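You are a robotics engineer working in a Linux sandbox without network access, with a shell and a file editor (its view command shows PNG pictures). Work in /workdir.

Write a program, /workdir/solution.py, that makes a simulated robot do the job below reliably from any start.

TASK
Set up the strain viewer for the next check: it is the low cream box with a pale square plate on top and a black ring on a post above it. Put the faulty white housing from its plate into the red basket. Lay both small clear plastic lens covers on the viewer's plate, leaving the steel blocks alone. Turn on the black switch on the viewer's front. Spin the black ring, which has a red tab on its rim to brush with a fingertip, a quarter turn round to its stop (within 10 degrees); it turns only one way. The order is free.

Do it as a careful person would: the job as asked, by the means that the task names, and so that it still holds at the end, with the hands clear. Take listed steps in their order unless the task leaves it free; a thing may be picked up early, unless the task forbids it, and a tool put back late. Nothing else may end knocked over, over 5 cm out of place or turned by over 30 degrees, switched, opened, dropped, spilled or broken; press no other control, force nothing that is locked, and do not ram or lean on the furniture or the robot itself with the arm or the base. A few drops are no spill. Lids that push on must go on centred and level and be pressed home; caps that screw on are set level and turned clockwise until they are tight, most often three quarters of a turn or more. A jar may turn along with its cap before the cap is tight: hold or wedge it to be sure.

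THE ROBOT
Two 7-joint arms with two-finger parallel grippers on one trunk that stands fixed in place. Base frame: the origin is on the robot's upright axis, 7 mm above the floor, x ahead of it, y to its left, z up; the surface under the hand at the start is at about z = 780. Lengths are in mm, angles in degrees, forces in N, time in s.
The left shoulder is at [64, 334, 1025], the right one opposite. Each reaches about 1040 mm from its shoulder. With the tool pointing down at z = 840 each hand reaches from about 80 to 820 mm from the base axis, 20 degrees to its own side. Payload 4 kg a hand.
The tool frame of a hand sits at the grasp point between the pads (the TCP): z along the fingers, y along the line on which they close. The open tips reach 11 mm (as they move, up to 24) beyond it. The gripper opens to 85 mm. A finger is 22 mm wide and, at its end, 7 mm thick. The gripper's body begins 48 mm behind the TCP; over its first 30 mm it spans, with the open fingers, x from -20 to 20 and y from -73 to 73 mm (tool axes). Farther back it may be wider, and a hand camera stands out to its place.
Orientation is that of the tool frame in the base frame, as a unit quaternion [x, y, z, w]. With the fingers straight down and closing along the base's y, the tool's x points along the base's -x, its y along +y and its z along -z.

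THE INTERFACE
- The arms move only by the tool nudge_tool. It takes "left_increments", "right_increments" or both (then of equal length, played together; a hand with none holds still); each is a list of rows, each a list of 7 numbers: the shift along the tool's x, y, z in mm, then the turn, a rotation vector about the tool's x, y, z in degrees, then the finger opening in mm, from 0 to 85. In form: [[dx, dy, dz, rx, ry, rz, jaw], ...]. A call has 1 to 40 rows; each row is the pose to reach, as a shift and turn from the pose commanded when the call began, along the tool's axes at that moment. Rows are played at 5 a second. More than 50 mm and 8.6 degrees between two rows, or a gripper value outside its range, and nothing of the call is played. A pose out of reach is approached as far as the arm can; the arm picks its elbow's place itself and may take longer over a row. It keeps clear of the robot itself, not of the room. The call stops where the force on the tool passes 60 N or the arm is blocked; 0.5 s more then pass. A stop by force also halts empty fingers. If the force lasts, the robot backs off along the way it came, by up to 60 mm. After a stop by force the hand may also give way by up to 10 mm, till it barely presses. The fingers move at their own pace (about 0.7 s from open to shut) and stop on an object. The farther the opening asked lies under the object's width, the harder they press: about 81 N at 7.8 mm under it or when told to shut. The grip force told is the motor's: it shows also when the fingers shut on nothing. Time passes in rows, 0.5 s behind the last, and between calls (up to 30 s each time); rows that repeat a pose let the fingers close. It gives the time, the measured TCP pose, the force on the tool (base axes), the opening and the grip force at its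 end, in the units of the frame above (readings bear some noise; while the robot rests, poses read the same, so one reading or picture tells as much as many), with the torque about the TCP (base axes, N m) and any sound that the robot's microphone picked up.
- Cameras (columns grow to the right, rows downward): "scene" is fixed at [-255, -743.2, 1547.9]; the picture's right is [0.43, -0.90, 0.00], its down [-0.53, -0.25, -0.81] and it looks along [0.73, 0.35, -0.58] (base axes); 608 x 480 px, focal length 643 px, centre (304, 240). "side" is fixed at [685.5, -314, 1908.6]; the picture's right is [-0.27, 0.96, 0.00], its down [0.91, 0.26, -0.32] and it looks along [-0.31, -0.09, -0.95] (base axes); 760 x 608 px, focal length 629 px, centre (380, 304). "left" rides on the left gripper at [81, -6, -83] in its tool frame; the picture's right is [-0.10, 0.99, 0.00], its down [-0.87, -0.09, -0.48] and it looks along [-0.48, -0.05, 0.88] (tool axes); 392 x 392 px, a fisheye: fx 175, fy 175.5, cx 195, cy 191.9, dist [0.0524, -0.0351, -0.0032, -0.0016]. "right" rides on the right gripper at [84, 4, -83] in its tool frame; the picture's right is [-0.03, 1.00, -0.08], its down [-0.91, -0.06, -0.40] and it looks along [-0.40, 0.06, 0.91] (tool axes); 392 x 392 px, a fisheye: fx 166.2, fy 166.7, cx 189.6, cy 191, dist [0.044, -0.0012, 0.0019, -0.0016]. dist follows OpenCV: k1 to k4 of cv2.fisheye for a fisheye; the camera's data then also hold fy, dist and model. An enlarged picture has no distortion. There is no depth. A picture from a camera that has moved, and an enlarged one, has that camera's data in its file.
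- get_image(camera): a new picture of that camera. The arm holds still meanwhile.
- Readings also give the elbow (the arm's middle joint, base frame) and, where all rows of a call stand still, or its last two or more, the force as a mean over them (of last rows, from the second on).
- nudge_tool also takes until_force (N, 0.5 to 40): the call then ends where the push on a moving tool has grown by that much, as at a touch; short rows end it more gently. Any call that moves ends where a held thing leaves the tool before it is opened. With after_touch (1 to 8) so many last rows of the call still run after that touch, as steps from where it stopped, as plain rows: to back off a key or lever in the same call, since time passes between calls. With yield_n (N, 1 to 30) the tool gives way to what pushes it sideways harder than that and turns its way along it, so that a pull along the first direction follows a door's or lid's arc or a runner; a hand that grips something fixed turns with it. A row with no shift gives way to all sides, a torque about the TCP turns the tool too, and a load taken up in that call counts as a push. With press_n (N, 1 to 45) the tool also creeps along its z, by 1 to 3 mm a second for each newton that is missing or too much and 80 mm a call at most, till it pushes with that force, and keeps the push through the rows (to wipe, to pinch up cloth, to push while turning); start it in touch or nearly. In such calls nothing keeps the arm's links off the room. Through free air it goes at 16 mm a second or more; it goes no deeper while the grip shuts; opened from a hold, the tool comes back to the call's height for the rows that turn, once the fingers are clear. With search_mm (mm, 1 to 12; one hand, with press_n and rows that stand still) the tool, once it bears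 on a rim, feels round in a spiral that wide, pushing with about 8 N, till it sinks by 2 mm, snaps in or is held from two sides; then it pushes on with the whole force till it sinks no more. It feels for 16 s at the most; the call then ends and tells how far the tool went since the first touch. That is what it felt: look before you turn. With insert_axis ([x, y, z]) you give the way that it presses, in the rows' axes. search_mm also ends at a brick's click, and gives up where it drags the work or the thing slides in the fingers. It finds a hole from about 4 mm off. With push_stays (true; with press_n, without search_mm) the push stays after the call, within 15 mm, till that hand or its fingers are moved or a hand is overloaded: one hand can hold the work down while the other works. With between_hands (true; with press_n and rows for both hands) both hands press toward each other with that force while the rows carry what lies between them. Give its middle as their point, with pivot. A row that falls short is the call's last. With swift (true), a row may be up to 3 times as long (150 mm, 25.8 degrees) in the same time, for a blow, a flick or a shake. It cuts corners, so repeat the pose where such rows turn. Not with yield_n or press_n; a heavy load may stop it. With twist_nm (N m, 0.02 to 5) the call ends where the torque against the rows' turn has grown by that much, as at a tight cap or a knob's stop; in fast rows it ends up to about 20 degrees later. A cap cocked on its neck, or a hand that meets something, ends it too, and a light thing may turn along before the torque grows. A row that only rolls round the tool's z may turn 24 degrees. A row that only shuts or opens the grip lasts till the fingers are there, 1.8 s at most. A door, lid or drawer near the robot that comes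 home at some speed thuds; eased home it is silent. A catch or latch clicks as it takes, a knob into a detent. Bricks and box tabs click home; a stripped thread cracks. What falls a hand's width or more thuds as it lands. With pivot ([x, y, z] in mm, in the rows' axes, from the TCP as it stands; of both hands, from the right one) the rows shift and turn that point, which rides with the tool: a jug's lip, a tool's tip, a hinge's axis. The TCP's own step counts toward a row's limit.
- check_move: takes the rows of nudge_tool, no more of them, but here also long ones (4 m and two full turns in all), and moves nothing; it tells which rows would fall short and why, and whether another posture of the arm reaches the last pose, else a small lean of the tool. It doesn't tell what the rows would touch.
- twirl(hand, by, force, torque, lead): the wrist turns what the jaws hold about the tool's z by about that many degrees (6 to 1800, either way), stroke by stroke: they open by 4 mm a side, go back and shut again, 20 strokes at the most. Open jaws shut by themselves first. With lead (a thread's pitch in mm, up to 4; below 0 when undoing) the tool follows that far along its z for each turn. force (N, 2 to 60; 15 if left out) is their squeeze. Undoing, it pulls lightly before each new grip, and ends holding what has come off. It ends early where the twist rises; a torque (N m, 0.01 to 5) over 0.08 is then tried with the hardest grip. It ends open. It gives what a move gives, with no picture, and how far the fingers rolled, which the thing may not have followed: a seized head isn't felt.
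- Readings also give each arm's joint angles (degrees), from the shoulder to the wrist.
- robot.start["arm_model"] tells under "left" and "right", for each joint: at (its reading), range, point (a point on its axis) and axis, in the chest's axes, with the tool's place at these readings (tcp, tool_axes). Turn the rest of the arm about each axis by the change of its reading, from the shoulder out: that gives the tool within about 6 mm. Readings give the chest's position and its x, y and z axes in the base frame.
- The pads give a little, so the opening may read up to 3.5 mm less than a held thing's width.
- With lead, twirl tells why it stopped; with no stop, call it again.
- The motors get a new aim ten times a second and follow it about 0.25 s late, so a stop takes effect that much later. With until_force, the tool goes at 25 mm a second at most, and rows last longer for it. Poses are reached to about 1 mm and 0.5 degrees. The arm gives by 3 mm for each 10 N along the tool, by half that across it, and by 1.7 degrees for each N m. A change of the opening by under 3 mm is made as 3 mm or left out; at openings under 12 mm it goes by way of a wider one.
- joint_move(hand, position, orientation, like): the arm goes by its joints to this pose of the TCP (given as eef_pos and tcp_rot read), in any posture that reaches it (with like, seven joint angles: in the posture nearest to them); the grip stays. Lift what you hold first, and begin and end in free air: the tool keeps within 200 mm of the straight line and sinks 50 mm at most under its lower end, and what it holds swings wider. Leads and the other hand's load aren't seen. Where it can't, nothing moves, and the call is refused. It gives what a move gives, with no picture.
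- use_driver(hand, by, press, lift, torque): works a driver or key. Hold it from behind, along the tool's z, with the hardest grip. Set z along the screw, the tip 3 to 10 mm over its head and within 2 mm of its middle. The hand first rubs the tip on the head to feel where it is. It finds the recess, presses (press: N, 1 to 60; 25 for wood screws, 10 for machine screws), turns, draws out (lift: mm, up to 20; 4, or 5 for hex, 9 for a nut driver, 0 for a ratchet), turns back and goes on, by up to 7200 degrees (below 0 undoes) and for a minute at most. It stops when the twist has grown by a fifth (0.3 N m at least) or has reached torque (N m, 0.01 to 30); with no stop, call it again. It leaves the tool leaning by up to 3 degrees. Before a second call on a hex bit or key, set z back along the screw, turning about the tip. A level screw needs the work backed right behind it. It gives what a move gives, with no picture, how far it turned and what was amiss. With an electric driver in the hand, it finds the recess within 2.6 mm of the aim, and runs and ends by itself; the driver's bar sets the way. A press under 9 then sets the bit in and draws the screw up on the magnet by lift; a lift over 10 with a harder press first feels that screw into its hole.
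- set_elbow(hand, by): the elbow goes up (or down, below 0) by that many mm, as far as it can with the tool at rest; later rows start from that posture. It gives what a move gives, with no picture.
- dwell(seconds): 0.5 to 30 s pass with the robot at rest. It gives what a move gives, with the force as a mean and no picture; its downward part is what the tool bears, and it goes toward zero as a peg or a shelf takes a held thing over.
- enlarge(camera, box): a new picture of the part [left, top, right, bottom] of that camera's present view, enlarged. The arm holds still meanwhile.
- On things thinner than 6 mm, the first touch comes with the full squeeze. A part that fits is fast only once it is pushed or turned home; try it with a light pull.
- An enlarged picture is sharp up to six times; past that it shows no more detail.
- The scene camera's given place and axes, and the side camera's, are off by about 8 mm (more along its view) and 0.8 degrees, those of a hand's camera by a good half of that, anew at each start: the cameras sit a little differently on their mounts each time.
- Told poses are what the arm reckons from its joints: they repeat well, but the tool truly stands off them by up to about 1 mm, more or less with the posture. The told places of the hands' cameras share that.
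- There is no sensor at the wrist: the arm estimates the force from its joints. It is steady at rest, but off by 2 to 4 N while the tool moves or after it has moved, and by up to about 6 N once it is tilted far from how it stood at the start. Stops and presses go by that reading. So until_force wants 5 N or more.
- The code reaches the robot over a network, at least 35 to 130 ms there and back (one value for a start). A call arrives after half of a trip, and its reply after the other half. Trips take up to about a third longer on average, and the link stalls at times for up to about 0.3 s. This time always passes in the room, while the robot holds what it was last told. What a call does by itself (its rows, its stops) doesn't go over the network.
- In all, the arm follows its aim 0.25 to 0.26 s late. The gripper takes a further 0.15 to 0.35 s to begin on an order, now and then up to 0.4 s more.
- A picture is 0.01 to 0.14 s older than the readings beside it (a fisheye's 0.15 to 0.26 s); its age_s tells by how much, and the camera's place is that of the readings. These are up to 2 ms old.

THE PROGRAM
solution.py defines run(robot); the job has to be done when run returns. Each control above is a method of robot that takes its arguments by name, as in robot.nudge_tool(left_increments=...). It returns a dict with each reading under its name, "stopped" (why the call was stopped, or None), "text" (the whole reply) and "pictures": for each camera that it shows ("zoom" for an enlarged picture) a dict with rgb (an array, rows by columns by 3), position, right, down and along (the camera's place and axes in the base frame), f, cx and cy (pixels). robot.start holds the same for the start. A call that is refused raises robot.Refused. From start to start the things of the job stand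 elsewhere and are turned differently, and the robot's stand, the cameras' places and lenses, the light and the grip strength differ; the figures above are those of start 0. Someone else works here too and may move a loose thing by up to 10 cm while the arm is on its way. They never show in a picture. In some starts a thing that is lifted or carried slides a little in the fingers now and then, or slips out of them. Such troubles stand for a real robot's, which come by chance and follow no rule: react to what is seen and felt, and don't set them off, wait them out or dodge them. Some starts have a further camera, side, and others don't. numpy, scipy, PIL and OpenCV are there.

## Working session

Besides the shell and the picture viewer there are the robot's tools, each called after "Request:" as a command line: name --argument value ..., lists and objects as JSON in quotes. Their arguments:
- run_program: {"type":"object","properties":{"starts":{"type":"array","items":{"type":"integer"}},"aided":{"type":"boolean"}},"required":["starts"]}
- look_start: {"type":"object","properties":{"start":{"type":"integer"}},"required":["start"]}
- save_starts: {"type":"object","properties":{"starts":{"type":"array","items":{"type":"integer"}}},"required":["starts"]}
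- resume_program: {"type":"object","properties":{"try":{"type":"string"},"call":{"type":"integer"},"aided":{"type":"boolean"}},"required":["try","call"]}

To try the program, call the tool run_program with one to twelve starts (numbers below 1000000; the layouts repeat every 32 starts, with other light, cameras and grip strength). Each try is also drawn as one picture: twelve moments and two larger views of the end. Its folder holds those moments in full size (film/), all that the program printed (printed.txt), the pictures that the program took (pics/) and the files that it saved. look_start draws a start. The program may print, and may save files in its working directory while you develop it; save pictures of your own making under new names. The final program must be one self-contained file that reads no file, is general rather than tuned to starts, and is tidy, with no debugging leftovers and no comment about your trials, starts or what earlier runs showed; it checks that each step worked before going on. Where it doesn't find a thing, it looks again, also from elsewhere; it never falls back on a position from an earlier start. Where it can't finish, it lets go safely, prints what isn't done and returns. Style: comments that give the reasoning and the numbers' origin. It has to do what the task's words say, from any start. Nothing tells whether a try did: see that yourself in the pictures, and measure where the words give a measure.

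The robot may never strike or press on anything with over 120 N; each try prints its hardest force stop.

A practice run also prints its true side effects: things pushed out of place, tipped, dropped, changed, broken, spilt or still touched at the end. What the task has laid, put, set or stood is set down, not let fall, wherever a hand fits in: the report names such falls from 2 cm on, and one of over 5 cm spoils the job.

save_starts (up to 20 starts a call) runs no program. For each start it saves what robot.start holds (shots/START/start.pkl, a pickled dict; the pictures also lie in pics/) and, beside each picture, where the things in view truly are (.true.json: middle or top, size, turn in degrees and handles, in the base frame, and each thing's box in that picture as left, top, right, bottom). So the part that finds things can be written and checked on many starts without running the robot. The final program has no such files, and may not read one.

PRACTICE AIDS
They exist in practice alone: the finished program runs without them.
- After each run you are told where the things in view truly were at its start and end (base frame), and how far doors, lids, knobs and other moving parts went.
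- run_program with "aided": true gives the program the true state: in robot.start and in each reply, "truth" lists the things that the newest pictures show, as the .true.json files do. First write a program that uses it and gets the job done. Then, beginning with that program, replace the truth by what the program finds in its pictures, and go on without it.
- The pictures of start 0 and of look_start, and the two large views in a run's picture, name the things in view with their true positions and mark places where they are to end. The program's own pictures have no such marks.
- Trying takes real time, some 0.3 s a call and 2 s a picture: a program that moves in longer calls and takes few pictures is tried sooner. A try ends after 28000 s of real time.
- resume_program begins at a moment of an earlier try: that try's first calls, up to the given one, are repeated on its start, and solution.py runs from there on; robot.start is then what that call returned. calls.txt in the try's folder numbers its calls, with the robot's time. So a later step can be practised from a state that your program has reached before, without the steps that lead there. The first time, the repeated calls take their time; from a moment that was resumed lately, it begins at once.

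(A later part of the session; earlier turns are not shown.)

```bash
cd /workdir/dev && cat src/00_head.py src/10_base.py src/30_shapes.py src/45_scene.py
```

```text
"""Set up the strain viewer: the faulty housing goes into the red basket, both lens covers are laid on
the plate, the ring is brushed round to its stop and the switch is turned on.

The fixed camera finds the viewer roughly. The nearer arm's camera then measures it from several
sides, which also calibrates the cameras; the loose things are found by matching their outlines.
Every move is planned against a block model of the workplace, every approach stops at a touch,
and every step ends with a look at whether it has worked.
"""

import contextlib
import itertools
from collections import namedtuple
from functools import cached_property, partial

import cv2
import numpy as np
from scipy.ndimage import binary_fill_holes, gaussian_filter1d
from scipy.sparse.csgraph import dijkstra
from scipy.spatial import ConvexHull
from scipy.spatial.transform import Rotation

# ----------------------------------------------------------------------------------------------
# Geometry helpers. Lengths are in mm; a pose is a 4 x 4 matrix in the base frame.
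# ----------------------------------------------------------------------------------------------

EX, EY, EZ = np.eye(3)


def unit(v):
    v = np.asarray(v, float)
    return v / (np.linalg.norm(v, axis=-1, keepdims=True) + 1e-12)


def spin(axis, degrees):
    return Rotation.from_rotvec(unit(axis) * np.radians(degrees)).as_matrix()


def heading(degrees):
    return np.array([np.cos(np.radians(degrees)), np.sin(np.radians(degrees)), 0.0])


def pose(axes, origin):
    out = np.zeros(np.shape(axes)[:-2] + (4, 4))
    out[..., :3, :3], out[..., :3, 3], out[..., 3, 3] = axes, origin, 1.0
    return out


def tool_pose(y, z, origin):
    """The tool with its fingers along z, closing along y."""
    return pose(np.column_stack([np.cross(y, z), y, z]), origin)


def told_pose(picture):
    return pose(np.column_stack([picture[k] for k in ("right", "down", "along")]), picture["position"])


def shifted(frame, by):
    return pose(frame[:3, :3], frame[:3, 3] + by)


def apply(frame, points):
    return np.asarray(points, float) @ frame[:3, :3].T + frame[:3, 3]


def corners(low, high):
    return np.array(list(itertools.product(*zip(low, high))), float)


def degrees_apart(a, b):
    """The angle between two poses' axes."""
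    return np.degrees(np.arccos(np.clip(((a[:3, :3] * b[:3, :3]).sum() - 1) / 2, -1, 1)))


class Place(namedtuple("Place", "x y z yaw scale pitch roll", defaults=(0.0, 0.0))):
    """Where a thing is: the middle of its foot, its turn (degrees) and its size against the model."""

    @property
    def foot(self):
        return np.array(self[:3])

    @property
    def axes(self):
        return Rotation.from_euler("ZYX", [self.yaw, self.pitch, self.roll], degrees=True).as_matrix()

    @property
    def level(self):
        """Its pose, without any pitch and roll."""
        return pose(spin(EZ, self.yaw), self.foot)

    def moved(self, by):
        return Place(*(self.foot + by), *self[3:])

    def to_base(self, points):
        return self.scale * np.asarray(points, float) @ self.axes.T + self.foot

    def to_model(self, points):
        return (np.asarray(points, float) - self.foot) @ self.axes / self.scale


class Trouble(Exception):
    """A step didn't work; the message says why."""


# ----------------------------------------------------------------------------------------------
# Shapes. They were measured on rectified pictures and are given at the workplace's middle size;
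# the whole workplace is up to 8 percent larger or smaller, and that factor is found with the
# viewer. The viewer's frame: origin on the bench under the plate's middle, x from its front to
# its back, z up.
# ----------------------------------------------------------------------------------------------

BENCH_HEIGHT = 820.0
BENCH = (-260.0, -300.0, 470.0, 780.0)     # the top from its edges to the upstand and the light booth
FOOT_TOP, BOX_TOP, PLATE_TOP = 14.0, 90.0, 92.0
RING_MIDDLE = np.array([-5.0, 0.0, 283.0])
RING_TOP, TAB_TOP, TAB_ORBIT, TAB_RADIUS = 291.0, 325.0, 60.0, 7.2
SWITCH_HUB = np.array([-108.0, 0.0, 52.0])  # where the paddle leaves its collar
PADDLE_THICKNESS = 10.0
LEAD = [(100, -70, 48), (135, -71, 44), (160, -72, 40), (180, -74, 37), (200, -75, 35), (220, -76, 32),
        (240, -78, 30), (303, -80, 29), (360, -78, 41), (415, -74, 60), (470, -70, 78)]     # 6.6 mm thick
BASKET_FLOOR = 4.0
WALL, RIB_TOP = 3.0, 10.0     # the housing's wall thickness, and the height of the rib across its floor

# What the arm keeps off: name, lowest corner, highest corner and the radius of the upright edges.
# The viewer is bolted to the bench, so the other fixtures are given in its frame too.
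FIXTURES = [
    ("bench", (-260, -300, -800), (490, 2500, 0), 0),
    ("box", (-100, -100, 0), (100, 100, PLATE_TOP), 0),
    ("foot", (-120, -120, 0), (160, 120, 17), 0),
    ("post", (115, -10, 0), (135, 10, 300), 10),
    ("post", (65, -12, 275), (135, 12, 290), 0),
    ("ring", (-72, -67, 275), (62, 67, RING_TOP), 67),
    ("switch", (-129, -14, 38), (-100, 14, 66), 0),
    *(("lead", np.minimum(a, b) - 3.3, np.maximum(a, b) + 3.3, 0) for a, b in zip(LEAD, LEAD[1:])),
    ("gauge", (-100, 470, 0), (140, 630, 40), 0),
    ("gauge", (-55, 510, 0), (135, 590, 355), 0),
    ("steel blocks", (340, 440, 0), (450, 660, 35), 0),
    ("light booth", (-20, 780, 0), (470, 1500, 530), 0),
    ("upstand", (465, -305, 0), (600, 2500, 160), 0),
    ("window sill", (470, 200, 0), (600, 2500, 1500), 0),
    ("wall", (545, -2500, -800), (900, 2500, 1500), 0),
    ("second bench", (-2500, -1500, -800), (-470, -470, 10), 0),
    ("second bench", (-2500, -1500, 0), (-520, -560, 700), 0),
]

# The robot's own stand in the base frame, 20 mm too large: beam, mast and head.
STAND = [
    ("stand", (-110, -490, 0), (195, 490, 760), 0),
    ("stand", (-90, -55, 740), (20, 55, 1500), 30),
    ("stand", (-160, -150, 1440), (100, 150, 1800), 30),
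]


def tab_position(turn):
    """The tab points to the viewer's front at 0 and goes round anticlockwise, seen from above."""
    return RING_MIDDLE * [1, 1, 0] - TAB_ORBIT * heading(turn)


def tab_block(turn):
    x, y, _ = tab_position(turn)
    return [("tab", (x - 8, y - 8, RING_TOP), (x + 8, y + 8, TAB_TOP), 8)]


def solid_block(name, size):
    return [(name, size * [-0.5, -0.5, 0], size * [0.5, 0.5, 1], 5)]


def filling(size):
    """Eight spheres that fill a flat thing of this size, with the middle of its foot at the origin."""
    radius, counts = size.min() / 2, 2 ** size.argsort().argsort()
    centres = itertools.product(*(np.linspace(-1, 1, n) * (half - radius) for half, n in zip(size / 2, counts)))
    return np.array([(x, y, z + size[2] / 2, radius) for x, y, z in centres])


def basket_blocks():
    """The walls flare from a floor of 190 x 130 to the rim; each is taken as three steps."""
    blocks = [("basket floor", (-95, -65, 0), (95, 65, BASKET_FLOOR), 0)]
    for low, high, inner, outer in ((0, 20, 0, 12), (20, 40, 5, 17), (40, 61, 10, 23)):
        x0, x1, y0, y1 = 95 + inner, 95 + outer, 65 + inner, 65 + outer
        for a, b in (((x0, -y1), (x1, y1)), ((-x1, -y1), (-x0, y1)), ((-x1, y0), (x1, y1)), ((-x1, -y1), (x1, -y0))):
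            blocks.append(("basket", (*a, low), (*b, high), 0))
    return blocks


# ----------------------------------------------------------------------------------------------
# What is known about the workplace.
# ----------------------------------------------------------------------------------------------

# shapes: the thing on each face that it can lie on. period: the turn after which it looks the same.
# step: of the sweeps for it. grain: how closely its model follows its true edges. hold_at: where along
# its length it is gripped. sides: the directions, in its own frame, from which the hand may come.
# tilts: the fingers' angles from the upright.
Kind = namedtuple("Kind", "name shapes period step grain hold_at sides tilts")
HOUSING = Kind("housing", [HOUSING_SHAPE.lying(*way) for way in ((0, 0), (0, 180), (14, 180), (0, 90), (0, -90))],
               360, 3.0, 0.36, -8.0, (0, 180), (5, 20, 30, 37, 44, 50, 57, 64))     # held by its two tall walls
COVER = Kind("lens cover", [COVER_SHAPE.lying(0, roll) for roll in (0, 180, 90, -90)],
             180, 3.0, 0.36, 0.0, (0, 90, 180, 270), (5, 20, 30, 37, 44, 57))
BASKET = Kind("basket", [BASKET_SHAPE], 180, 8.0, 2.5, 0.0, (), ())


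class Thing:
    def __init__(self, kind):
        self.kind, self.place, self.shape = kind, None, kind.shapes[0]
        self.views = ()      # the pictures that show it at this place
        self.fallen = False  # whether it slipped out of the fingers when it was last held

    def moved_to(self, place):
        self.place, self.views = place, ()

    def believe(self, match):
        """Take a match over, if there is one. Returns whether there is."""
        if match:
            self.place, self.shape, self.views = match.place, match.shape, match.views
        return bool(match)


class Scene:
    def __init__(self):
        self.viewer, self.ring_turn = None, 0.0
        self.doubt = 60.0     # mm by which the viewer may be off: one far camera can't tell size from distance
        self.housing, self.basket, self.covers = Thing(HOUSING), Thing(BASKET), [Thing(COVER), Thing(COVER)]

    def known_things(self, without):
        return [thing for thing in (self.basket, self.housing, *self.covers) if thing.place and thing is not without]

    def room(self, arm_spheres=NO_LOAD, target=None, without=None):
        groups = [(self.viewer, FIXTURES + tab_block(self.ring_turn))]
        for thing in self.known_things(without):
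            solid = solid_block("target" if thing is target else "thing", thing.shape.size)
            groups.append((thing.place, basket_blocks() if thing is self.basket else solid))
        return Room(groups, self.doubt, arm_spheres)

    def screens(self, sought):
        things = [(BASKET_WALLS if thing is self.basket else thing.shape, thing.place) for thing in self.known_things(sought)]
        return [(VIEWER_SHAPE, self.viewer), (SURROUNDINGS, self.viewer), *things]

    def in_basket(self, place):
        if not self.basket.place:
            return False
        x, y, z = np.abs(self.basket.place.to_model(place.foot))
        return x < 95 and y < 65 and z < 30

    def on_plate(self, place):
        """A cover reaches 30 mm from its middle, so this keeps all of it on the plate of 140 mm."""
        x, y, z = np.abs(self.viewer.to_model(place.foot) - PLATE_TOP * EZ)
        return max(x, y) < 40 and z < 5

    def let_down(self, thing, points):
        """The points let down on to whatever would bear the thing there."""
        x, y, _ = self.viewer.to_model(points).T
        heights = np.select([np.maximum(abs(x), abs(y)) < 96, (100 < x) & (x < 160) & (abs(y) < 120)], [PLATE_TOP, FOOT_TOP])
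        if self.basket in self.known_things(thing):
            heights += BASKET_FLOOR * (np.abs(self.basket.place.to_model(points))[:, :2] < (95, 65)).all(1)
        return self.viewer.to_base(np.column_stack([x, y, heights]))

    def resting(self, thing, place):
        return place._replace(z=self.let_down(thing, [place.foot])[0, 2], scale=self.viewer.scale)

    def possible_feet(self, thing, points):
        """Those of the points, let down, at which the thing could lie. This rules out the other cover
        and the corner with the steel blocks."""
        feet = self.let_down(thing, points)
        spots = self.viewer.to_model(feet)[:, :2]
        on_bench = ((spots > BENCH[:2]) & (spots < BENCH[2:])).all(1)
        may_share = ("lead", "thing") if thing is self.basket else ("lead",)
        return feet[on_bench & (self.room(without=thing).gap(feet[:, None] + 12 * EZ, np.zeros(1), may_share) > 6)]

    def support(self, place):
        """The names of the blocks that a thing at this place lies on."""
        height = self.viewer.to_model(place.foot)[2]
        if self.in_basket(place):
            return "basket floor", "bench"
        return ("box",) if height > 60 else ("foot",) if height > 10 else ("bench",)

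    def gap_round(self, thing, shape, place, touching):
        spheres = filling(place.scale * shape.size)
        return self.room(without=thing).gap(carried(place.level[None], spheres), spheres[:, 3], touching)[0]

    def is_free(self, thing, place, gap):
        """Whether the thing could lie here: well on a surface, and with this gap all round."""
        x, y, z = self.viewer.to_model(place.foot)
        on_top = max(abs(x), abs(y)) < 76 if z > 60 else x > BENCH[0] + 45 and y > BENCH[1] + 45
        return on_top and self.gap_round(thing, thing.shape, place, self.support(place)) >= gap

    def is_possible(self, thing, match):
        """A fallen thing may lean on something low, but it can't stand within something tall."""
        low = ("foot", "lead", "thing", *self.support(match.place))
        return thing is self.basket or self.gap_round(thing, match.shape, match.place, low) > -6

    def fall_toll(self, tools):
        """The harm if a load fell from these tool poses. Hard parts bounce about as far as they
        fall, so it is the greater the nearer the bench's edges are. The plate's middle catches a fall."""
        x, y, z = self.viewer.to_model(tools[..., :3, 3]).T
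        fall = z - 25 - PLATE_TOP * np.clip((90 - np.maximum(abs(x), abs(y))) / 40, 0, 1)     # it hangs 25 mm low
        return (fall / 60) ** 2 * (1 + 8 * np.exp((BENCH[0] - x) / 90) + 8 * np.exp((BENCH[1] - y) / 90))

    # Spots are pairs of a place and its cost.

    def basket_spots(self):
        basket = self.basket.place
        return [(Place(*basket.to_base([x, y, BASKET_FLOOR]), basket.yaw + turn, basket.scale), np.hypot(x, 2 * y) / 200)
                for x, y, turn in itertools.product((-50, 0, 50), (-20, 0, 20), range(0, 360, 30))]

    def plate_spots(self):
        """Toward the plate's corners, so that either cover leaves room for the other and the fingers."""
        return [(Place(*self.viewer.to_base([x, y, PLATE_TOP]), self.viewer.yaw + turn, self.viewer.scale), 0.0)
                for x, y, turn in itertools.product((-29, 29), (-29, 29), range(0, 360, 15))]

    def open_spots(self, thing):
        """Bare bench to the left and right of the viewer, for a change of grip."""
        spots = [Place(*self.viewer.to_base([x, y, 0]), 0.0, self.viewer.scale)
                 for x, y in itertools.product((-190, -110, -30, 50), (-215, -180, 185, 225))]
        spots = [s for s in spots if np.linalg.norm(s.foot - thing.place.foot) > 40 and self.is_free(thing, s, 35)]
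        return [(spot._replace(yaw=turn), 0.0) for spot in spots for turn in range(0, 360, 30)]
```

```bash
cd /workdir/dev && cat src/40_plan.py src/70_eyes.py
```

```text
# ----------------------------------------------------------------------------------------------
# Planning: clearances, postures for a stroke of the tool, and ways through free air.
# ----------------------------------------------------------------------------------------------

NO_LOAD = np.zeros((0, 4))
WORK_GAP = 1.5       # least gap during a slow stroke, over the 2 mm in the hand's outline
JOINT_LEVERS = np.array([1, 1, 0.7, 0.7, 0.3, 0.3, 0.1])     # about how far each joint's turn moves the hand

# A stroke is a short row of tool poses that begins in free air. cost ranks it among its rivals.
Stroke = namedtuple("Stroke", "poses cost")
Option = namedtuple("Option", "stroke first last cost")     # with the postures at its two ends
Route = namedtuple("Route", "postures cost")


class Room:
    """Upright blocks with rounded edges, and the idle arm. groups: pairs of a place and blocks in its
    frame; these are grown by the doubt about where they are."""

    def __init__(self, groups, doubt, idle_arm):
        rows, self.names = [], []
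        for place, blocks, grown in [(*group, doubt) for group in groups] + [(Place(0, 0, 0, 0, 1), STAND, 0)]:
            for name, low, high, radius in blocks:
                low, high = np.array(low, float), np.array(high, float)
                half = place.scale * ((high - low) / 2 - [radius, radius, 0]) + grown * EZ
                rows.append([*place.to_base((low + high) / 2), *heading(place.yaw)[:2], *half, place.scale * radius + grown])
                self.names.append(name)
        for x, y, z, radius in idle_arm:
            rows.append([x, y, z, 1, 0, 0, 0, radius + 20, radius + 20])
            self.names.append("idle arm")
        self.rows = np.array(rows, np.float32)

    @staticmethod
    def distances(points, rows):
        x, y, z, cos, sin, half_x, half_y, half_z, radius = rows.T
        points = points.astype(np.float32)
        dx, dy = points[:, :1] - x, points[:, 1:2] - y

        def corner(a, b):
            return np.sqrt(np.maximum(a, 0) ** 2 + np.maximum(b, 0) ** 2) + np.minimum(np.maximum(a, b), 0)

        flat = corner(np.abs(cos * dx + sin * dy) - half_x, np.abs(cos * dy - sin * dx) - half_y) - radius
        return corner(flat, np.abs(points[:, 2:] - z) - half_z)

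    def gap(self, centres, radii, touching=()):
        """For each set of spheres, the least gap to the blocks not named in touching, up to 60 mm.
        A block that is far from a ball round all the spheres is left out, for speed."""
        rows = self.rows[[name not in touching for name in self.names]]
        out = np.full(len(centres), 60.0)
        for i in range(0, len(centres), 64):
            part = centres[i:i + 64]
            middle = part.mean(1)
            size = (np.linalg.norm(part - middle[:, None], axis=2) + radii).max()
            near = rows[self.distances(middle, rows).min(0) < size + 60]
            if len(near):
                gaps = self.distances(part.reshape(-1, 3), near).min(1).reshape(len(part), -1) - radii
                out[i:i + 64] = np.minimum(gaps.min(1), 60.0)
        return out

    def open_to(self, eye, points):
        """Which of the points can be seen from the eye. Rays are tested every 12 mm over the 700 mm
        next to the points; beyond that they have left everything that is tall."""
        points = np.atleast_2d(points)
        length = np.linalg.norm(eye - points, axis=1)[:, None, None]
        rays = points[:, None] + unit(eye - points)[:, None] * np.minimum(np.arange(15, 700, 12)[:, None], length)
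        return self.gap(rays, np.zeros(1), ("stand", "thing", "target")) > 0


def carried(tools, spheres):
    return spheres[:, :3] @ tools[:, :3, :3].transpose(0, 2, 1) + tools[:, None, :3, 3]


class Planner:
    """Plans for one arm with a given opening and load (spheres in the tool frame).
    tried: the last poses of earlier strokes."""

    def __init__(self, arm, room, opening, load=NO_LOAD, tried=()):
        self.arm, self.room, self.load, self.tried = arm, room, load, tried
        self.fingers, self.body = finger_spheres(opening), body_spheres(opening, arm.camera)

    def hand_gaps(self, tools, touching=(), loaded=True):
        """The gaps of the fingers with the load, and of the hand's body. The fingers and the load may
        come up to the blocks named in touching. The block named target is the load before it is taken."""
        tips = self.room.gap(carried(tools, self.fingers), self.fingers[:, 3], touching)
        if loaded and len(self.load):
            tips = np.minimum(tips, self.room.gap(carried(tools, self.load), self.load[:, 3], (*touching, "target")))
        return tips, self.room.gap(carried(tools, self.body), self.body[:, 3])

    def arm_gaps(self, q):
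        """The links against the room, and the hand against the arm's own upper arm and column."""
        tools, points, axes = self.arm.forward(q)
        gaps = [self.room.gap(*self.arm.link_spheres(tools, points, axes))]
        hand, shoulder = carried(tools, HAND_BULK), points[:, None, 1]
        for link in (points[:, None, 3] - shoulder, -285 * EZ):
            along = np.clip(((hand - shoulder) * link).sum(-1) / (link * link).sum(-1), 0, 1)
            apart = np.linalg.norm(hand - shoulder - along[..., None] * link, axis=2) - HAND_BULK[:, 3] - 75
            gaps.append(apart.min(1))
        return gaps

    def gaps(self, q):
        """For each posture: the fingers with the load, the hand's body, and the three of arm_gaps."""
        return np.column_stack([*self.hand_gaps(self.arm.forward(q)[0]), *self.arm_gaps(q)])

    def gap_between(self, poses, touching):
        """The hand's least gap between the poses of a stroke, where the viewer's thin lead may lie."""
        tools = np.linspace(poses[:-1], poses[1:], 5)[1:-1].reshape(-1, 4, 4)
        return np.min(self.hand_gaps(tools, touching, loaded=False), initial=np.inf)

    def options(self, strokes, touching=(), least=WORK_GAP, most=60):
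        """The postures in which the best strokes can be made, cheapest first. Narrow gaps, joints
        near their limits and joints that have to race all add to a stroke's own cost. So does being
        within some 20 degrees and 30 mm of an earlier stroke: a second try is made another way."""
        strokes = [s for s in strokes if self.arm.may_reach(np.array(s.poses)).all()]
        if not strokes:
            return []
        poses = np.array([s.poses for s in strokes])
        # At the last pose a load rests where it lies or is to lie, so its own gap doesn't count.
        gaps = np.array([self.hand_gaps(poses[:, i], touching if i else (), i == 0 or i < poses.shape[1] - 1)
                         for i in range(poses.shape[1])])
        gaps = np.vstack([gaps.min(0), gaps[0].min(0) - 6])     # tips, body, and the beginning in free air
        cost = np.array([s.cost for s in strokes]) + np.array([6, 12, 8]) @ (1 / (np.maximum(gaps, 0) + 2))
        cost += 4 * sum(np.exp(-(((poses[:, -1] - old) / (0.5, 0.5, 0.5, 30)) ** 2).sum((1, 2))) for old in self.tried)
        clear = (i for i in np.argsort(cost) if gaps[:, i].min() >= least and self.gap_between(poses[i], touching) >= least)
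        chosen = np.fromiter(itertools.islice(clear, most), int)
        if not len(chosen):
            return []
        q, index = self.arm.postures(poses[chosen, 0])
        index, trail = chosen[index], np.zeros((len(q), 0, 7))
        for i in range(poses.shape[1]):
            q, reached = self.arm.follow(q, poses[index, i])
            good = reached & (self.arm.slack(q) > 3)
            q, index, trail = q[good], index[good], np.concatenate([trail, q[:, None]], axis=1)[good]
        if not len(q):
            return []
        checked = trail[:, sorted({*range(0, trail.shape[1], 2), trail.shape[1] - 1})]
        arm_gap = np.min(self.arm_gaps(checked.reshape(-1, 7)), axis=0).reshape(len(q), -1).min(1)
        race = np.degrees(np.abs(np.diff(trail, axis=1)).max(axis=(1, 2), initial=0))
        cost = cost[index] + 12 / (np.maximum(arm_gap, 0) + 4) + 12 / self.arm.slack(trail).min(1) + (race / 25) ** 2
        return [Option(strokes[index[i]], trail[i, 0], trail[i, -1], cost[i])
                for i in np.argsort(cost) if arm_gap[i] >= least and race[i] < 45]

    def way_points(self, way, spread, draw):
        """Random postures round a way. With a load they are drawn in the room, so that the load stays
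        near its track while the hand swings round it."""
        def along(rows, t):
            return np.column_stack([np.interp(t, np.linspace(0, 1, len(rows)), column) for column in rows.T])

        count = 400
        t, spread = draw.uniform(-0.1, 1.1, count), spread * draw.uniform(0.2, 1.2, (count, 1))
        via = along(way, t)
        if len(self.load):
            track = self.arm.forward(way)[0][:, :3, 3]
            points = along(track, t + draw.normal(0, spread[:, 0])) + draw.normal(0, spread * (120, 120, 80))
            turns = Rotation.from_rotvec(draw.normal(0, spread * (0.4, 0.4, 1.6))).as_matrix()
            via = self.arm.follow(via, pose(turns @ self.arm.forward(via)[0][:, :3, :3], points), 8)[0]
        else:
            via = via + draw.normal(0, spread * np.ones(7))
        return np.clip(via, self.arm.low + 0.1, self.arm.high - 0.1)

    def route(self, start, goal, wanted, toll=None):
        """Postures from start to goal with straight legs in joint space that keep the wanted gap, and
        the way's cost; or None. Way points are drawn round the straight line, ever wider, and each is
        joined to the best way so far and to its neighbours. toll(tools) prices the time spent at
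        tool poses. With one, or if it is winding, the first way found is bettered in further rounds."""
        nodes = ends = np.array([start, goal])
        end_gaps = self.gaps(ends)

        def prices(a, b):
            rates, size = np.ones(len(a)), np.abs(b - a).max(1)
            for spacing in (12, 1.2):     # a quick sieve first; 1.2 degrees are at most 20 mm at the hand
                legs = np.flatnonzero(np.isfinite(rates))
                if not len(legs):
                    break
                counts = (np.degrees(size[legs]) / spacing).astype(int) + 3
                q = np.vstack([np.linspace(a[leg], b[leg], count) for leg, count in zip(legs, counts)])
                # Near an end that is itself closer to something, the gap only has to grow.
                away = np.degrees(np.abs(q[:, None] - ends).max(2))
                need = np.minimum((end_gaps - 3 + wanted * away[..., None] / 40).min(1), wanted)
                rate = np.where((self.gaps(q) >= need).all(1), 1.0, np.inf)
                if toll:
                    rate += toll(self.arm.forward(q)[0])
                rates[legs] = np.add.reduceat(rate, np.cumsum(counts) - counts) / counts
            return rates * (size + 0.3 * np.linalg.norm(b - a, axis=1) + 0.25)     # the last for the halt

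        net, draw = np.full((2, 2), prices(ends[:1], ends[1:])[0]), np.random.default_rng(0)
        way, widening, narrowing = [0, 1], iter(np.linspace(0.2, 1.2, 12)), iter((0.6, 0.4, 0.3, 0.2, 0.1))
        while True:
            costs, following = dijkstra(net, directed=False, indices=1, return_predecessors=True)
            found = np.isfinite(costs[0])
            if found:
                way = [0]
                while way[-1] != 1:
                    way.append(following[way[-1]])
            spread = next(narrowing if found else widening, None)
            if not spread or found and len(way) <= 3 and not toll:
                return Route(list(nodes[way]), costs[0]) if found else None
            via = self.way_points(nodes[way], spread, draw)
            via = via[self.gaps(via).min(1) >= wanted][:70]
            new, nodes = np.arange(len(via)) + len(nodes), np.vstack([nodes, via])
            apart = np.linalg.norm((via[:, None] - nodes) * JOINT_LEVERS, axis=2)
            apart[:, way], apart[np.arange(len(via)), new] = 0, np.inf
            i, j = (index.ravel() for index in np.broadcast_arrays(new[:, None], np.argsort(apart)[:, :len(way) + 3]))
            net = np.pad(net, (0, len(via)), constant_values=np.inf)
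            net[i, j] = prices(nodes[i], nodes[j])


# ----------------------------------------------------------------------------------------------
# Looking: which pictures to take, and what to believe.
# ----------------------------------------------------------------------------------------------


class Eyes:
    """Keeps the scene up to date. Nothing here moves an arm."""

    def __init__(self, body):
        self.body, self.scene = body, Scene()
        arms = {arm.hand: arm for arm in body.arms}
        self.cameras = {name: Camera(name, picture, arms.get(name)) for name, picture in body.reading["pictures"].items()}
        self.fixed, self.hand = self.cameras["scene"], None
        self.viewer_sightings = []

    def work_with(self, arm):
        self.hand = self.cameras[arm.hand]

    def views(self, cameras, points, margin, screens=()):
        """Pictures of the points and a margin round them, taken one by one as they are asked for."""
        points = (points[:, None] + margin * np.vstack([np.eye(3), -np.eye(3)])).reshape(-1, 3)
        for camera in cameras:
            if box := camera.box(self.body.reading, points):
                picture = self.body.enlarge(camera.name, box)
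                camera.dazzled |= (picture["rgb"].min(2) > 250).mean() > 0.25
                yield View(camera, picture, self.body.spheres(), screens)

    # ---- the viewer ----

    def viewer_candidates(self, camera):
        """Sweep all that is in the robot's reach, and fit the three likeliest places in closer pictures."""
        middles = [middle for middle in grid((-600, -900), (900, 900), 300) if 200 < np.linalg.norm(middle) < 1150]
        all_in_view = apply(camera.now(self.body.reading), corners((-2e3, -2e3, 1e3), (2e3, 2e3, 1e3)))
        for whole in self.views([camera], all_in_view, 0):
            tried = []
            for guess in (match.place for match in viewer_matches(whole, middles, 10)):
                if len(tried) < 3 and all(np.linalg.norm(guess.foot - other) > 200 for other in tried):
                    tried.append(guess.foot)
                    for view in self.views([camera], guess.to_base(VIEWER_SHAPE.points), 70):
                        starts = viewer_matches(view, [guess[:2]], 5)[:10]
                        yield [align_viewer([view], start.place, 25) for start in starts]

    def find_viewer(self):
        for camera in sorted(self.cameras.values(), key=lambda camera: camera is not self.fixed):
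            if best := first_sure(self.viewer_candidates(camera)):
                self.scene.viewer = on_its_bench(best.place, camera.now(self.body.reading)[:3, 3])
                return True
        return False

    def measure_viewer(self, camera, doubt):
        """Add this camera's sight of the box and the ring to the earlier ones, and solve all of them for
        the viewer's place and the cameras' errors. Returns whether the viewer was seen."""
        viewer, points = self.scene.viewer, VIEWER_SHAPE.points
        views = [view for part in (points[:, 2] <= PLATE_TOP, points[:, 2] > PLATE_TOP)
                 for view in self.views([camera], viewer.to_base(points[part]), doubt)]
        match = views and align_viewer(views, viewer, doubt)
        if not match or match.score < (EXPECTED if camera.dazzled else LIKELY):
            return False
        self.viewer_sightings += sightings(views, VIEWER_SHAPE, match.place, 1.5)
        for noise in (30, 8, 2, 1, 0.5):
            viewer = adjust(self.viewer_sightings, viewer, viewer, (40, 40, 20, 3, 0.03, 0, 0), noise, (self.hand, self.fixed))
        self.scene.viewer = viewer
        return True

    # ---- loose things ----

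    def views_of(self, thing, cameras, points, margin):
        for view in self.views(cameras, points, margin, self.scene.screens(thing)):
            if thing.kind is BASKET:
                view.keep_red_outlines()
            yield view

    def matches_around(self, thing, camera, middle, steps):
        """The thing's best matches within so many of its sweep's steps from the middle.
        If it is believed to lie there, that belief is one of the rivals."""
        kind, scene = thing.kind, self.scene
        feet = scene.possible_feet(thing, middle + kind.step * grid((-steps, -steps, 0), (steps, steps, 0), 1))
        for view in self.views_of(thing, [camera], feet, 0.8 * kind.shapes[0].size[0]) if len(feet) else ():
            believed = thing.place and np.allclose(thing.place.foot, middle)
            beliefs = [Match(0.0, thing.shape, scene.resting(thing, thing.place))] if believed else []
            matches = thing_matches(view, kind, feet, scene.viewer.scale, beliefs)
            return [match for match in matches if scene.is_possible(thing, match)]
        return []

    def find_near(self, thing, camera):
        """Measure a thing, if it is about where it should be. A doubtful match may be just a part of
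        it, so then the search is widened by the thing's own size. The fixed camera helps a dazzled one out."""
        def batches():
            for steps in (7, 22):
                yield self.matches_around(thing, camera, thing.place.foot, steps)
                if camera.dazzled and camera is not self.fixed:
                    yield self.matches_around(thing, self.fixed, thing.place.foot, steps)

        return thing.believe(first_sure(batches()))

    def find_anywhere(self, thing, known=()):
        """Go over the bench in squares, outward from the thing's last place. The first square alone
        covers the 10 cm by which someone may have moved it. Places that are known already don't count.
        Returns the score of what was found, or 0."""
        last = (thing.place or self.scene.viewer).foot
        middles = last + 70 * thing.kind.step * np.array(sorted(grid((-4, -4, 0), (4, 4, 0), 1), key=np.linalg.norm))
        squares = [(self.hand, last), *itertools.product([self.fixed], middles), *itertools.product([self.hand], middles[1:])]

        def is_new(match):
            return all(np.linalg.norm(match.place.foot - place.foot) > 15 for place in known)

        best = first_sure(filter(is_new, self.matches_around(thing, *square, 35)) for square in squares)
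        if not thing.believe(best):
            return 0.0
        self.find_near(thing, thing.views[0].camera)     # near a square's border the fit may be off
        return best.score

    def confirm(self, thing):
        """Whether the thing is still at its place. The hand's view also sharpens that place, if it is
        a plain one or can be joined to the one that found it; the fixed camera is too far off for that."""
        kind, place = thing.kind, self.scene.resting(thing, thing.place)
        for view in self.views_of(thing, [self.hand, self.fixed], place.to_base(thing.shape.points), 25):
            earlier = [old for old in thing.views if old.camera is view.camera]
            match = fit_thing([*earlier, view], kind, thing.shape, place)
            if match.score > EXPECTED:
                if view.camera is self.hand and (earlier or match.score > SURE):
                    thing.believe(match)
                return True
        return False

    # ---- controls; a turn is None where it can't be seen from here ----

    def control_place(self, cameras, shape, place_at, slack):
        """The best fit of a part that has place_at(turn), from a little before its start to beyond its stop."""
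        guesses = [(shape, place_at(turn)) for turn in range(-20, 111, 3)]
        points = np.vstack([place.to_base(shape.points) for _, place in guesses])

        def fits(view):
            for start in best_matches(view, guesses, grid((-3, -3, -3), (3, 3, 3), 1), 0.8, 3, 2):
                on_its_axis = Place(*place_at(0).foot, *start.place[3:])
                yield verdict(view, shape, fit([view], shape, start.place, slack, 2, on_its_axis), 0.4)

        best = first_sure(map(fits, self.views(cameras, points, 20, [(VIEWER_SHAPE, self.scene.viewer)])))
        return best and best.place

    def switch_turn(self):
        """Only a view from the front will do: from the side the black paddle's outline hardly changes."""
        viewer = self.scene.viewer
        hub = Place(*viewer.to_base(SWITCH_HUB), viewer.yaw, viewer.scale)
        if not faces_switch(viewer, self.hand.now(self.body.reading)[:3, 3]):
            return None
        place = self.control_place([self.hand], SWITCH_SHAPE, lambda turn: hub._replace(roll=turn - 45), (2, 2, 2, 0, 0, 0, 15))
        return place and place.roll + 45

    def ring_turn(self):
        viewer = self.scene.viewer
        axis = Place(*viewer.to_base(RING_MIDDLE * [1, 1, 0]), viewer.yaw, viewer.scale)
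        place = self.control_place([self.hand, self.fixed], TAB_SHAPE, lambda turn: axis._replace(yaw=axis.yaw + turn),
                                   (1, 1, 1, 8, 0, 0, 0))
        if place:
            self.scene.ring_turn = place.yaw - axis.yaw
        return place and self.scene.ring_turn
```

```bash
cd /workdir && ls runs | tail -30; cat dev/dbg.py; cat dev/drop.py; cat runs/034_start323/printed.txt | tail -40; tail -60 runs/034_start323/trace.txt | cut -c1-220
```

```text
032_start305
032_start306
032_start307
032_start308
032_start309
032_start310
033_start311
033_start312
033_start313
033_start314
033_start315
033_start316
033_start317
033_start318
033_start319
033_start320
033_start321
033_start322
034_start323
034_start324
034_start325
034_start326
034_start327
034_start328
034_start329
034_start330
034_start331
034_start332
034_start333
034_start334


# ---- development tracing ----
import pickle, time
def run(robot):
    np.set_printoptions(precision=1,suppress=True,linewidth=200)
    body=Body(robot); eyes=Eyes(body); job=Job(body,eyes); sc=eyes.scene; LOG=[]; out=open('trace.txt','w'); G=globals()
    T={t['name']:t for t in robot.start.get('truth',[])}
    def say(*a): print(f"{body.reading['time']:.0f} #{len(LOG)-1}",*a,file=out,flush=True)
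    class R:
        Refused=robot.Refused
        def __getattr__(s,n): return getattr(robot,n)
        def enlarge(s,camera,box):
            r=robot.enlarge(camera=camera,box=box); T.update({t['name']:t for t in r.get('truth',[])})
            LOG.append(dict(cam=camera,label='x',box=box,T=dict(T),reading={k:v for k,v in body.reading.items() if k not in('pictures','truth','text','arm_model')},pic={k:v for k,v in r['pictures']['zoom'].items() if k!='rgb'},
              err={k:c.error.copy() for k,c in eyes.cameras.items()},viewer=sc.viewer and tuple(sc.viewer),things=[(t.place and tuple(t.place),t.kind.shapes.index(t.shape)) for t in (sc.basket,sc.housing,*sc.covers)]))
            return r
    body.robot=R(); send=body.send
    def logged(c,**a):
        q0=body.reading
        try: r=send(c,**a)
        except Refusal as e: say('refused',c,str(e)[:150]); raise
        if c=='dwell': return r
        Q=body.reading; H=a.get('hand') or [k for k in a if 'incr' in k][0].split('_')[0]
        dq=np.abs(np.array(a['like'])-Q[H+'_joint angles']).max() if 'like' in a else 0
        snd=[l for l in Q['text'].split('\n') if 'sound' in l or 'out of reach' in l]
        if r or dq>8 or snd or np.linalg.norm(Q[H+'_ft_force'])>9: say('  !',c,r and r[:90],'F',Q[H+'_ft_force'],'w',Q[H+'_width'],'dq',round(dq),snd)
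        if dq>14: say('  like',np.round(a['like']).astype(int),'got',np.round(Q[H+'_joint angles']).astype(int),'from',np.round(q0[H+'_joint angles']).astype(int))
        return r
    body.send=logged
    SH=[*HOUSING.shapes,*COVER.shapes,BASKET_SHAPE,VIEWER_SHAPE,TAB_SHAPE,SWITCH_SHAPE]
    S=[]; fs=first_sure
    def fs2(batches,least=LIKELY):
        def each():
            for b in batches:
                b=ranked(b)
                if b: S.append(round(float(b[0].score),2)); LOG[-1]['best']=(b[0].score,SH.index(b[0].shape),tuple(b[0].place))
                yield b
        return fs(each(),least)
    G['first_sure']=fs2
    av=align_viewer
    def av2(*a):
        m=av(*a); S.append(round(float(m.score),2)); return m
    G['align_viewer']=av2
    ft=fit_thing; FT=[]
    def ft2(*a):
        m=ft(*a); FT.append(round(float(m.score),2)); LOG[-1]['best']=(m.score,SH.index(m.shape),tuple(m.place)); return m
    G['fit_thing']=ft2
    def err(t):
        if not t.place: return ''
        s=f"{t.kind.name[:4]} at {sc.viewer.to_model(t.place.foot)} yaw {(t.place.yaw-sc.viewer.yaw)%360:.0f} sh {t.kind.shapes.index(t.shape)}"
        C=[d for n,d in T.items() if t.kind.name in n]
        if C:
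            d=min(C,key=lambda d:np.linalg.norm(t.place.foot[:2]-d['centre'][:2])); p=t.kind.period
            s+=f" ERR {t.place.foot-[*d['centre'][:2],d['foot_top_z'][0]]} {(t.place.yaw-d['yaw']+p/2)%p-p/2:.1f} tilt {d['tilt']}"
        return s
    def verr():
        v=sc.viewer
        if not v or 'reject basket' not in T: return ''
        st=T['strain viewer stage']; return f"ERR {v.to_base([0,0,92])-st['top']} {(v.yaw-st['yaw']+90)%360-180:.1f} {v.scale-T['reject basket']['size'][0]/236:.3f}"
    def wrap(o,name,info):
        f=getattr(o,name)
        def g(*a):
            i,j=len(S),len(FT); t0=time.process_time(); r=f(*a); Z=S[i:]; say(name,info(r,*a),(Z if len(Z)<6 else f'{len(Z)} tiles {sorted(Z)[::-1][:4]}') or FT[j:] or '',f'cpu {time.process_time()-t0:.0f}'); return r
        setattr(o,name,g)
    for n in('find_near','find_anywhere','confirm'): wrap(eyes,n,lambda r,t,*a:f'{bool(r)} {err(t)}')
    wrap(eyes,'find_viewer',lambda r:f'{r} {verr()}')
    wrap(eyes,'measure_viewer',lambda r,c,d:f'{r} {c.name} {np.array(sc.viewer[:4])} {sc.viewer.scale:.3f} {verr()} cam {c.error}')
    for n in('switch_turn','ring_turn'): wrap(eyes,n,lambda r:f"{r and round(r,1)} true {[T[k]['now'] for k in T if 'now' in T[k]]}")
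    wrap(job,'plan_transfer',lambda r,t,s:r and f'{r.cost:.1f} tilt {np.degrees(np.arccos(-r.grip.take[2,2])):.0f} w {r.grip.width:.0f}')
    wrap(job,'plan_push',lambda r,t:sc.viewer.to_model(r[1].foot))
    wrap(job,'stroke',lambda r,*a:f'{r:.1f}')
    wrap(body,'set_jaw',lambda r,arm,o:f'{o:.1f} {body.width(arm)}')
    try: job.run()
    finally: pickle.dump(dict(log=LOG,start={k:v for k,v in robot.start.items()}),open('log.pkl','wb')); out.close()


# ---- development only: let each thing fall once, somewhere on its first carry ----
_travel=Job.travel; _done=set()
def travel(self,planner,options):
    if len(planner.load) and self.cur not in _done:
        rg=np.random.default_rng([len(_done),int(abs(self.scene.viewer.x*1000))]); _done.add(self.cur); route=planner.route; share=rg.uniform(0.1,0.95)
        def cut(*a):
            r=route(*a)
            if not r: return r
            way=r.postures; L=np.cumsum([0,*np.abs(np.diff(way,axis=0)).max(1)]); s=share*L[-1]; i=np.searchsorted(L,s)
            return r._replace(postures=[*way[:i],way[i-1]+(way[i]-way[i-1])*(s-L[i-1])/(L[i]-L[i-1])])
        planner.route=cut; _travel(self,planner,options)
        j=self.body.jaw[self.arm]; self.body.set_jaw(self.arm,j+14); self.body.set_jaw(self.arm,j)
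        raise Trouble(f'TEST DROP {self.cur.kind.name} at {self.scene.viewer.to_model(self.body.tool(self.arm)[:3,3]).round()}')
    return _travel(self,planner,options)
Job.travel=travel; _carry=Job.carry
def carry(self,thing,*a): self.cur=thing; return _carry(self,thing,*a)
Job.carry=carry
Trying again: TEST DROP housing at [ 40. 251. 137.].
Trying again: TEST DROP lens cover at [-101.  -14.  140.].
Could not lay one lens cover on the plate: the lens cover isn't to be found.
Trying again: TEST DROP lens cover at [151.  83. 134.].
Could not lay one lens cover on the plate: the lens cover isn't to be found.
Could not turn on the switch: the arm finds no free way there.
Could not turn on the switch: the arm finds no free way there.
Not done: lay one lens cover on the plate; turn on the switch.
1301 #1054 find_anywhere True lens at [-259.8   59.7    0. ] yaw 270 sh 3 ERR [326.9 340.6  -0.4] -26.5 tilt 180 56 tiles [0.37, 0.32, 0.3, 0.29] cpu 43
1358 #1056 measure_viewer True right [ 566.  -481.6  842.6  224.8] 1.032 ERR [-1.  -0.6 -0.4] -0.2 -0.002 cam [ 0.9 -0.4  1.6 -0.2  0.1  0. ] [0.53] cpu 1
1358 #1058 find_near False lens at [-259.8   59.7    0. ] yaw 270 sh 3 ERR [326.9 340.6  -0.4] -26.5 tilt 180 [0.14, 0.15] cpu 1
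1358 #1109 find_anywhere False lens at [-259.8   59.7    0. ] yaw 270 sh 3 ERR [326.9 340.6  -0.4] -26.5 tilt 180 48 tiles [0.33, 0.29, 0.28, 0.27] cpu 41
1408 #1111 measure_viewer True right [ 566.  -481.6  842.6  224.8] 1.032 ERR [-1.  -0.6 -0.4] -0.2 -0.002 cam [ 0.9 -0.4  1.6 -0.2  0.1  0. ] [0.69] cpu 1
1408 #1113 find_near False lens at [-95.5  -9.   92. ] yaw 135 sh 0 ERR [156.5 271.4  94.6] 19.1 tilt 180 [0.05, 0.12] cpu 1
1408 #1173 find_anywhere False lens at [-95.5  -9.   92. ] yaw 135 sh 0 ERR [156.5 271.4  94.6] 19.1 tilt 180 59 tiles [0.29, 0.26, 0.25, 0.23] cpu 48
1469 #1175 measure_viewer True right [ 566.  -481.6  842.6  224.8] 1.032 ERR [-1.  -0.6 -0.4] -0.2 -0.002 cam [ 0.9 -0.5  1.6 -0.2  0.1  0. ] [0.76] cpu 1
1469 #1177 find_near False lens at [-0. -0. 92.] yaw 135 sh 0 ERR [ 93.  195.5  94.6] 19.0 tilt 180 [0.02, 0.15] cpu 1
1469 #1229 find_anywhere False lens at [-0. -0. 92.] yaw 135 sh 0 ERR [ 93.  195.5  94.6] 19.0 tilt 180 51 tiles [0.29, 0.27, 0.25, 0.24] cpu 40
1519 #1231 measure_viewer False right [ 566.  -481.6  842.6  224.8] 1.032 ERR [-1.  -0.6 -0.4] -0.2 -0.002 cam [ 0.9 -0.5  1.6 -0.2  0.1  0. ] [0.3] cpu 0
1519 #1233 find_near False lens at [ -0.1 280.   -0. ] yaw 135 sh 0 ERR [296.6  -9.7  -0.4] 19.0 tilt 180 [0.0, 0.02] cpu 1
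1519 #1280 find_anywhere False lens at [ -0.1 280.   -0. ] yaw 135 sh 0 ERR [296.6  -9.7  -0.4] 19.0 tilt 180 45 tiles [0.29, 0.27, 0.26, 0.23] cpu 33
1566 #1282 measure_viewer True right [ 566.1 -481.6  842.6  224.8] 1.032 ERR [-0.9 -0.6 -0.4] -0.2 -0.002 cam [ 0.9 -0.5  1.6 -0.2  0.1  0. ] [0.66] cpu 1
1566 #1284 find_near False lens at [  60. -190.   -0.] yaw 135 sh 0 ERR [-89.1 291.1  -0.4] 19.0 tilt 180 [0.08, 0.09] cpu 1
1566 #1338 find_anywhere False lens at [  60. -190.   -0.] yaw 135 sh 0 ERR [-89.1 291.1  -0.4] 19.0 tilt 180 52 tiles [0.28, 0.25, 0.25, 0.25] cpu 39
1616 #1338   ! joint_move None F [0.9, 0.6, 1.8] w 85.2 dq 17 []
1616 #1338   like [-54   0  23 110 -43  70   8] got [-37   0  40 110 -43  71   8] from [ -6   6  10 111  -4  74  56]
1620 #1340 measure_viewer True right [ 566.1 -481.6  842.6  224.8] 1.032 ERR [-0.9 -0.6 -0.4] -0.2 -0.002 cam [ 0.9 -0.5  1.6 -0.2  0.1  0. ] [0.5] cpu 1
1620 #1342 find_near False lens at [279.9 250.   -0. ] yaw 135 sh 0 ERR [  69.7 -191.3   -0.4] 19.0 tilt 180 [0.07, 0.27] cpu 1
1620 #1394 find_anywhere False lens at [279.9 250.   -0. ] yaw 135 sh 0 ERR [  69.7 -191.3   -0.4] 19.0 tilt 180 51 tiles [0.31, 0.3, 0.3, 0.26] cpu 78
1711 #1395 measure_viewer True right [ 566.1 -481.6  842.6  224.8] 1.032 ERR [-0.9 -0.6 -0.4] -0.2 -0.002 cam [ 0.9 -0.5  1.7 -0.2  0.1  0. ] [0.77] cpu 1
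1711 #1397 find_near False lens at [280. -30.  -0.] yaw 135 sh 0 ERR [-133.9   13.9   -0.4] 19.0 tilt 180 [0.04, 0.1] cpu 1
1711 #1451 find_near False lens at [362.9 421.8   0. ] yaw 173 sh 2 ERR [ 133.8 -377.5   -0.3] 56.6 tilt 180 [0.34, 0.34] cpu 1
1711 #1451 find_anywhere True lens at [362.9 421.8   0. ] yaw 173 sh 2 ERR [ 133.8 -377.5   -0.3] 56.6 tilt 180 53 tiles [0.43, 0.34, 0.34, 0.32] cpu 39
1764 #1452 measure_viewer False right [ 566.1 -481.6  842.6  224.8] 1.032 ERR [-0.9 -0.6 -0.4] -0.2 -0.002 cam [ 0.9 -0.5  1.7 -0.2  0.1  0. ] [0.0] cpu 0
1764 #1454 find_near False lens at [362.9 421.8   0. ] yaw 173 sh 2 ERR [ 133.8 -377.5   -0.3] 56.6 tilt 180 [0.14, 0.32] cpu 1
1764 #1498 find_anywhere False lens at [362.9 421.8   0. ] yaw 173 sh 2 ERR [ 133.8 -377.5   -0.3] 56.6 tilt 180 41 tiles [0.35, 0.33, 0.29, 0.25] cpu 33
1804 #1499 measure_viewer False right [ 566.1 -481.6  842.6  224.8] 1.032 ERR [-0.9 -0.6 -0.4] -0.2 -0.002 cam [ 0.9 -0.5  1.7 -0.2  0.1  0. ] [-0.0] cpu 0
1804 #1501 find_near False lens at [362.9 421.8   0. ] yaw 173 sh 2 ERR [ 133.8 -377.5   -0.3] 56.6 tilt 180 [0.2, 0.24] cpu 1
1804 #1555 find_anywhere False lens at [362.9 421.8   0. ] yaw 173 sh 2 ERR [ 133.8 -377.5   -0.3] 56.6 tilt 180 48 tiles [0.3, 0.28, 0.27, 0.26] cpu 38
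1851 #1557 measure_viewer True right [ 566.1 -481.6  842.6  224.8] 1.032 ERR [-0.9 -0.6 -0.4] -0.2 -0.002 cam [ 0.8 -0.5  1.7 -0.2  0.1  0. ] [0.66] cpu 1
1851 #1559 find_near False lens at [-180.1   79.9   -0. ] yaw 135 sh 0 ERR [283.1 267.7  -0.4] 19.0 tilt 180 [0.01, 0.28] cpu 1
1851 #1614 find_anywhere False lens at [-180.1   79.9   -0. ] yaw 135 sh 0 ERR [283.1 267.7  -0.4] 19.0 tilt 180 52 tiles [0.3, 0.29, 0.26, 0.23] cpu 42
1902 #1616 measure_viewer True right [ 566.1 -481.6  842.7  224.8] 1.032 ERR [-0.9 -0.6 -0.4] -0.2 -0.002 cam [ 0.9 -0.4  1.7 -0.2  0.1  0. ] [0.73] cpu 1
1902 #1618 find_near False lens at [-259.9   59.6   -0. ] yaw 270 sh 3 ERR [326.9 340.6  -0.4] -26.5 tilt 180 [0.12, 0.12] cpu 1
1902 #1673 find_near True lens at [329.6 452.5   0. ] yaw 305 sh 3 ERR [ 180.4 -375.8   -0.3] 8.6 tilt 180 [0.44, 0.44] cpu 1
1902 #1673 find_anywhere True lens at [329.6 452.5   0. ] yaw 305 sh 3 ERR [ 180.4 -375.8   -0.3] 8.6 tilt 180 52 tiles [0.44, 0.44, 0.38, 0.28] cpu 41
1954 #1673 measure_viewer False right [ 566.1 -481.6  842.7  224.8] 1.032 ERR [-0.9 -0.6 -0.4] -0.2 -0.002 cam [ 0.9 -0.4  1.7 -0.2  0.1  0. ]  cpu 0
1955 #1675 find_near False lens at [329.6 452.5   0. ] yaw 305 sh 3 ERR [ 180.4 -375.8   -0.3] 8.6 tilt 180 [0.09, 0.31] cpu 1
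1955 #1721 find_anywhere False lens at [329.6 452.5   0. ] yaw 305 sh 3 ERR [ 180.4 -375.8   -0.3] 8.6 tilt 180 44 tiles [0.35, 0.28, 0.25, 0.24] cpu 34
1998 #1722 measure_viewer False right [ 566.1 -481.6  842.7  224.8] 1.032 ERR [-0.9 -0.6 -0.4] -0.2 -0.002 cam [ 0.9 -0.4  1.7 -0.2  0.1  0. ] [-0.0] cpu 0
1998 #1724 find_near False lens at [329.6 452.5   0. ] yaw 305 sh 3 ERR [ 180.4 -375.8   -0.3] 8.6 tilt 180 [0.1, 0.27] cpu 1
1998 #1779 find_anywhere False lens at [329.6 452.5   0. ] yaw 305 sh 3 ERR [ 180.4 -375.8   -0.3] 8.6 tilt 180 47 tiles [0.28, 0.25, 0.24, 0.23] cpu 35
1998 #1780 confirm True lens at [ 30.  -27.8  92.1] yaw 135 sh 1 ERR [ 50.8 194.   94.7] 18.8 tilt 180 [0.68] cpu 0
1998 #1781 ring_turn -0.3 true [0.0, 0.0, -0.0, 0.0, 0.0, -0.0] [0.87] cpu 0
2040 #1781 set_jaw 0.0 0.0  cpu 0
2047 #1781 stroke 0.7  cpu 0
2059 #1781   ! nudge_tool None F [8.2, 3.8, 2.4] w 0.0 dq 0 []
2060 #1781   ! nudge_tool None F [11.9, 6.8, 3.0] w 0.0 dq 0 []
2062 #1782 ring_turn 89.5 true [0.0, 0.0, -0.0, 0.0, 0.0, -0.0] [0.92] cpu 0
2062 #1782 switch_turn None true [0.0, 0.0, -0.0, 0.0, 0.0, -0.0]  cpu 0
2066 #1782 set_jaw 85.0 85.2  cpu 0
2076 #1784 measure_viewer True right [ 566.  -481.6  842.7  224.8] 1.032 ERR [-1.  -0.6 -0.3] -0.2 -0.002 cam [ 0.9 -0.5  1.7 -0.2  0.1  0. ] [0.79] cpu 1
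2076 #1785 switch_turn 0.3 true [0.0, 0.0, -0.0, 0.0, 0.0, -0.0] [0.6] cpu 0
2079 #1785 set_jaw 50.0 50.4  cpu 0
2080 #1787 ring_turn 90.0 true [0.0, 0.0, -0.0, 0.0, 0.0, -0.0] [0.0, 0.87] cpu 0
2080 #1788 switch_turn 0.4 true [0.0, 0.0, -0.0, 0.0, 0.0, -0.0] [0.61] cpu 0
2084 #1788 set_jaw 85.0 85.2  cpu 0
2090 #1790 measure_viewer True right [ 566.  -481.6  842.7  224.8] 1.032 ERR [-1.  -0.6 -0.4] -0.2 -0.002 cam [ 0.9 -0.4  1.7 -0.2  0.1  0. ] [0.6] cpu 1
```

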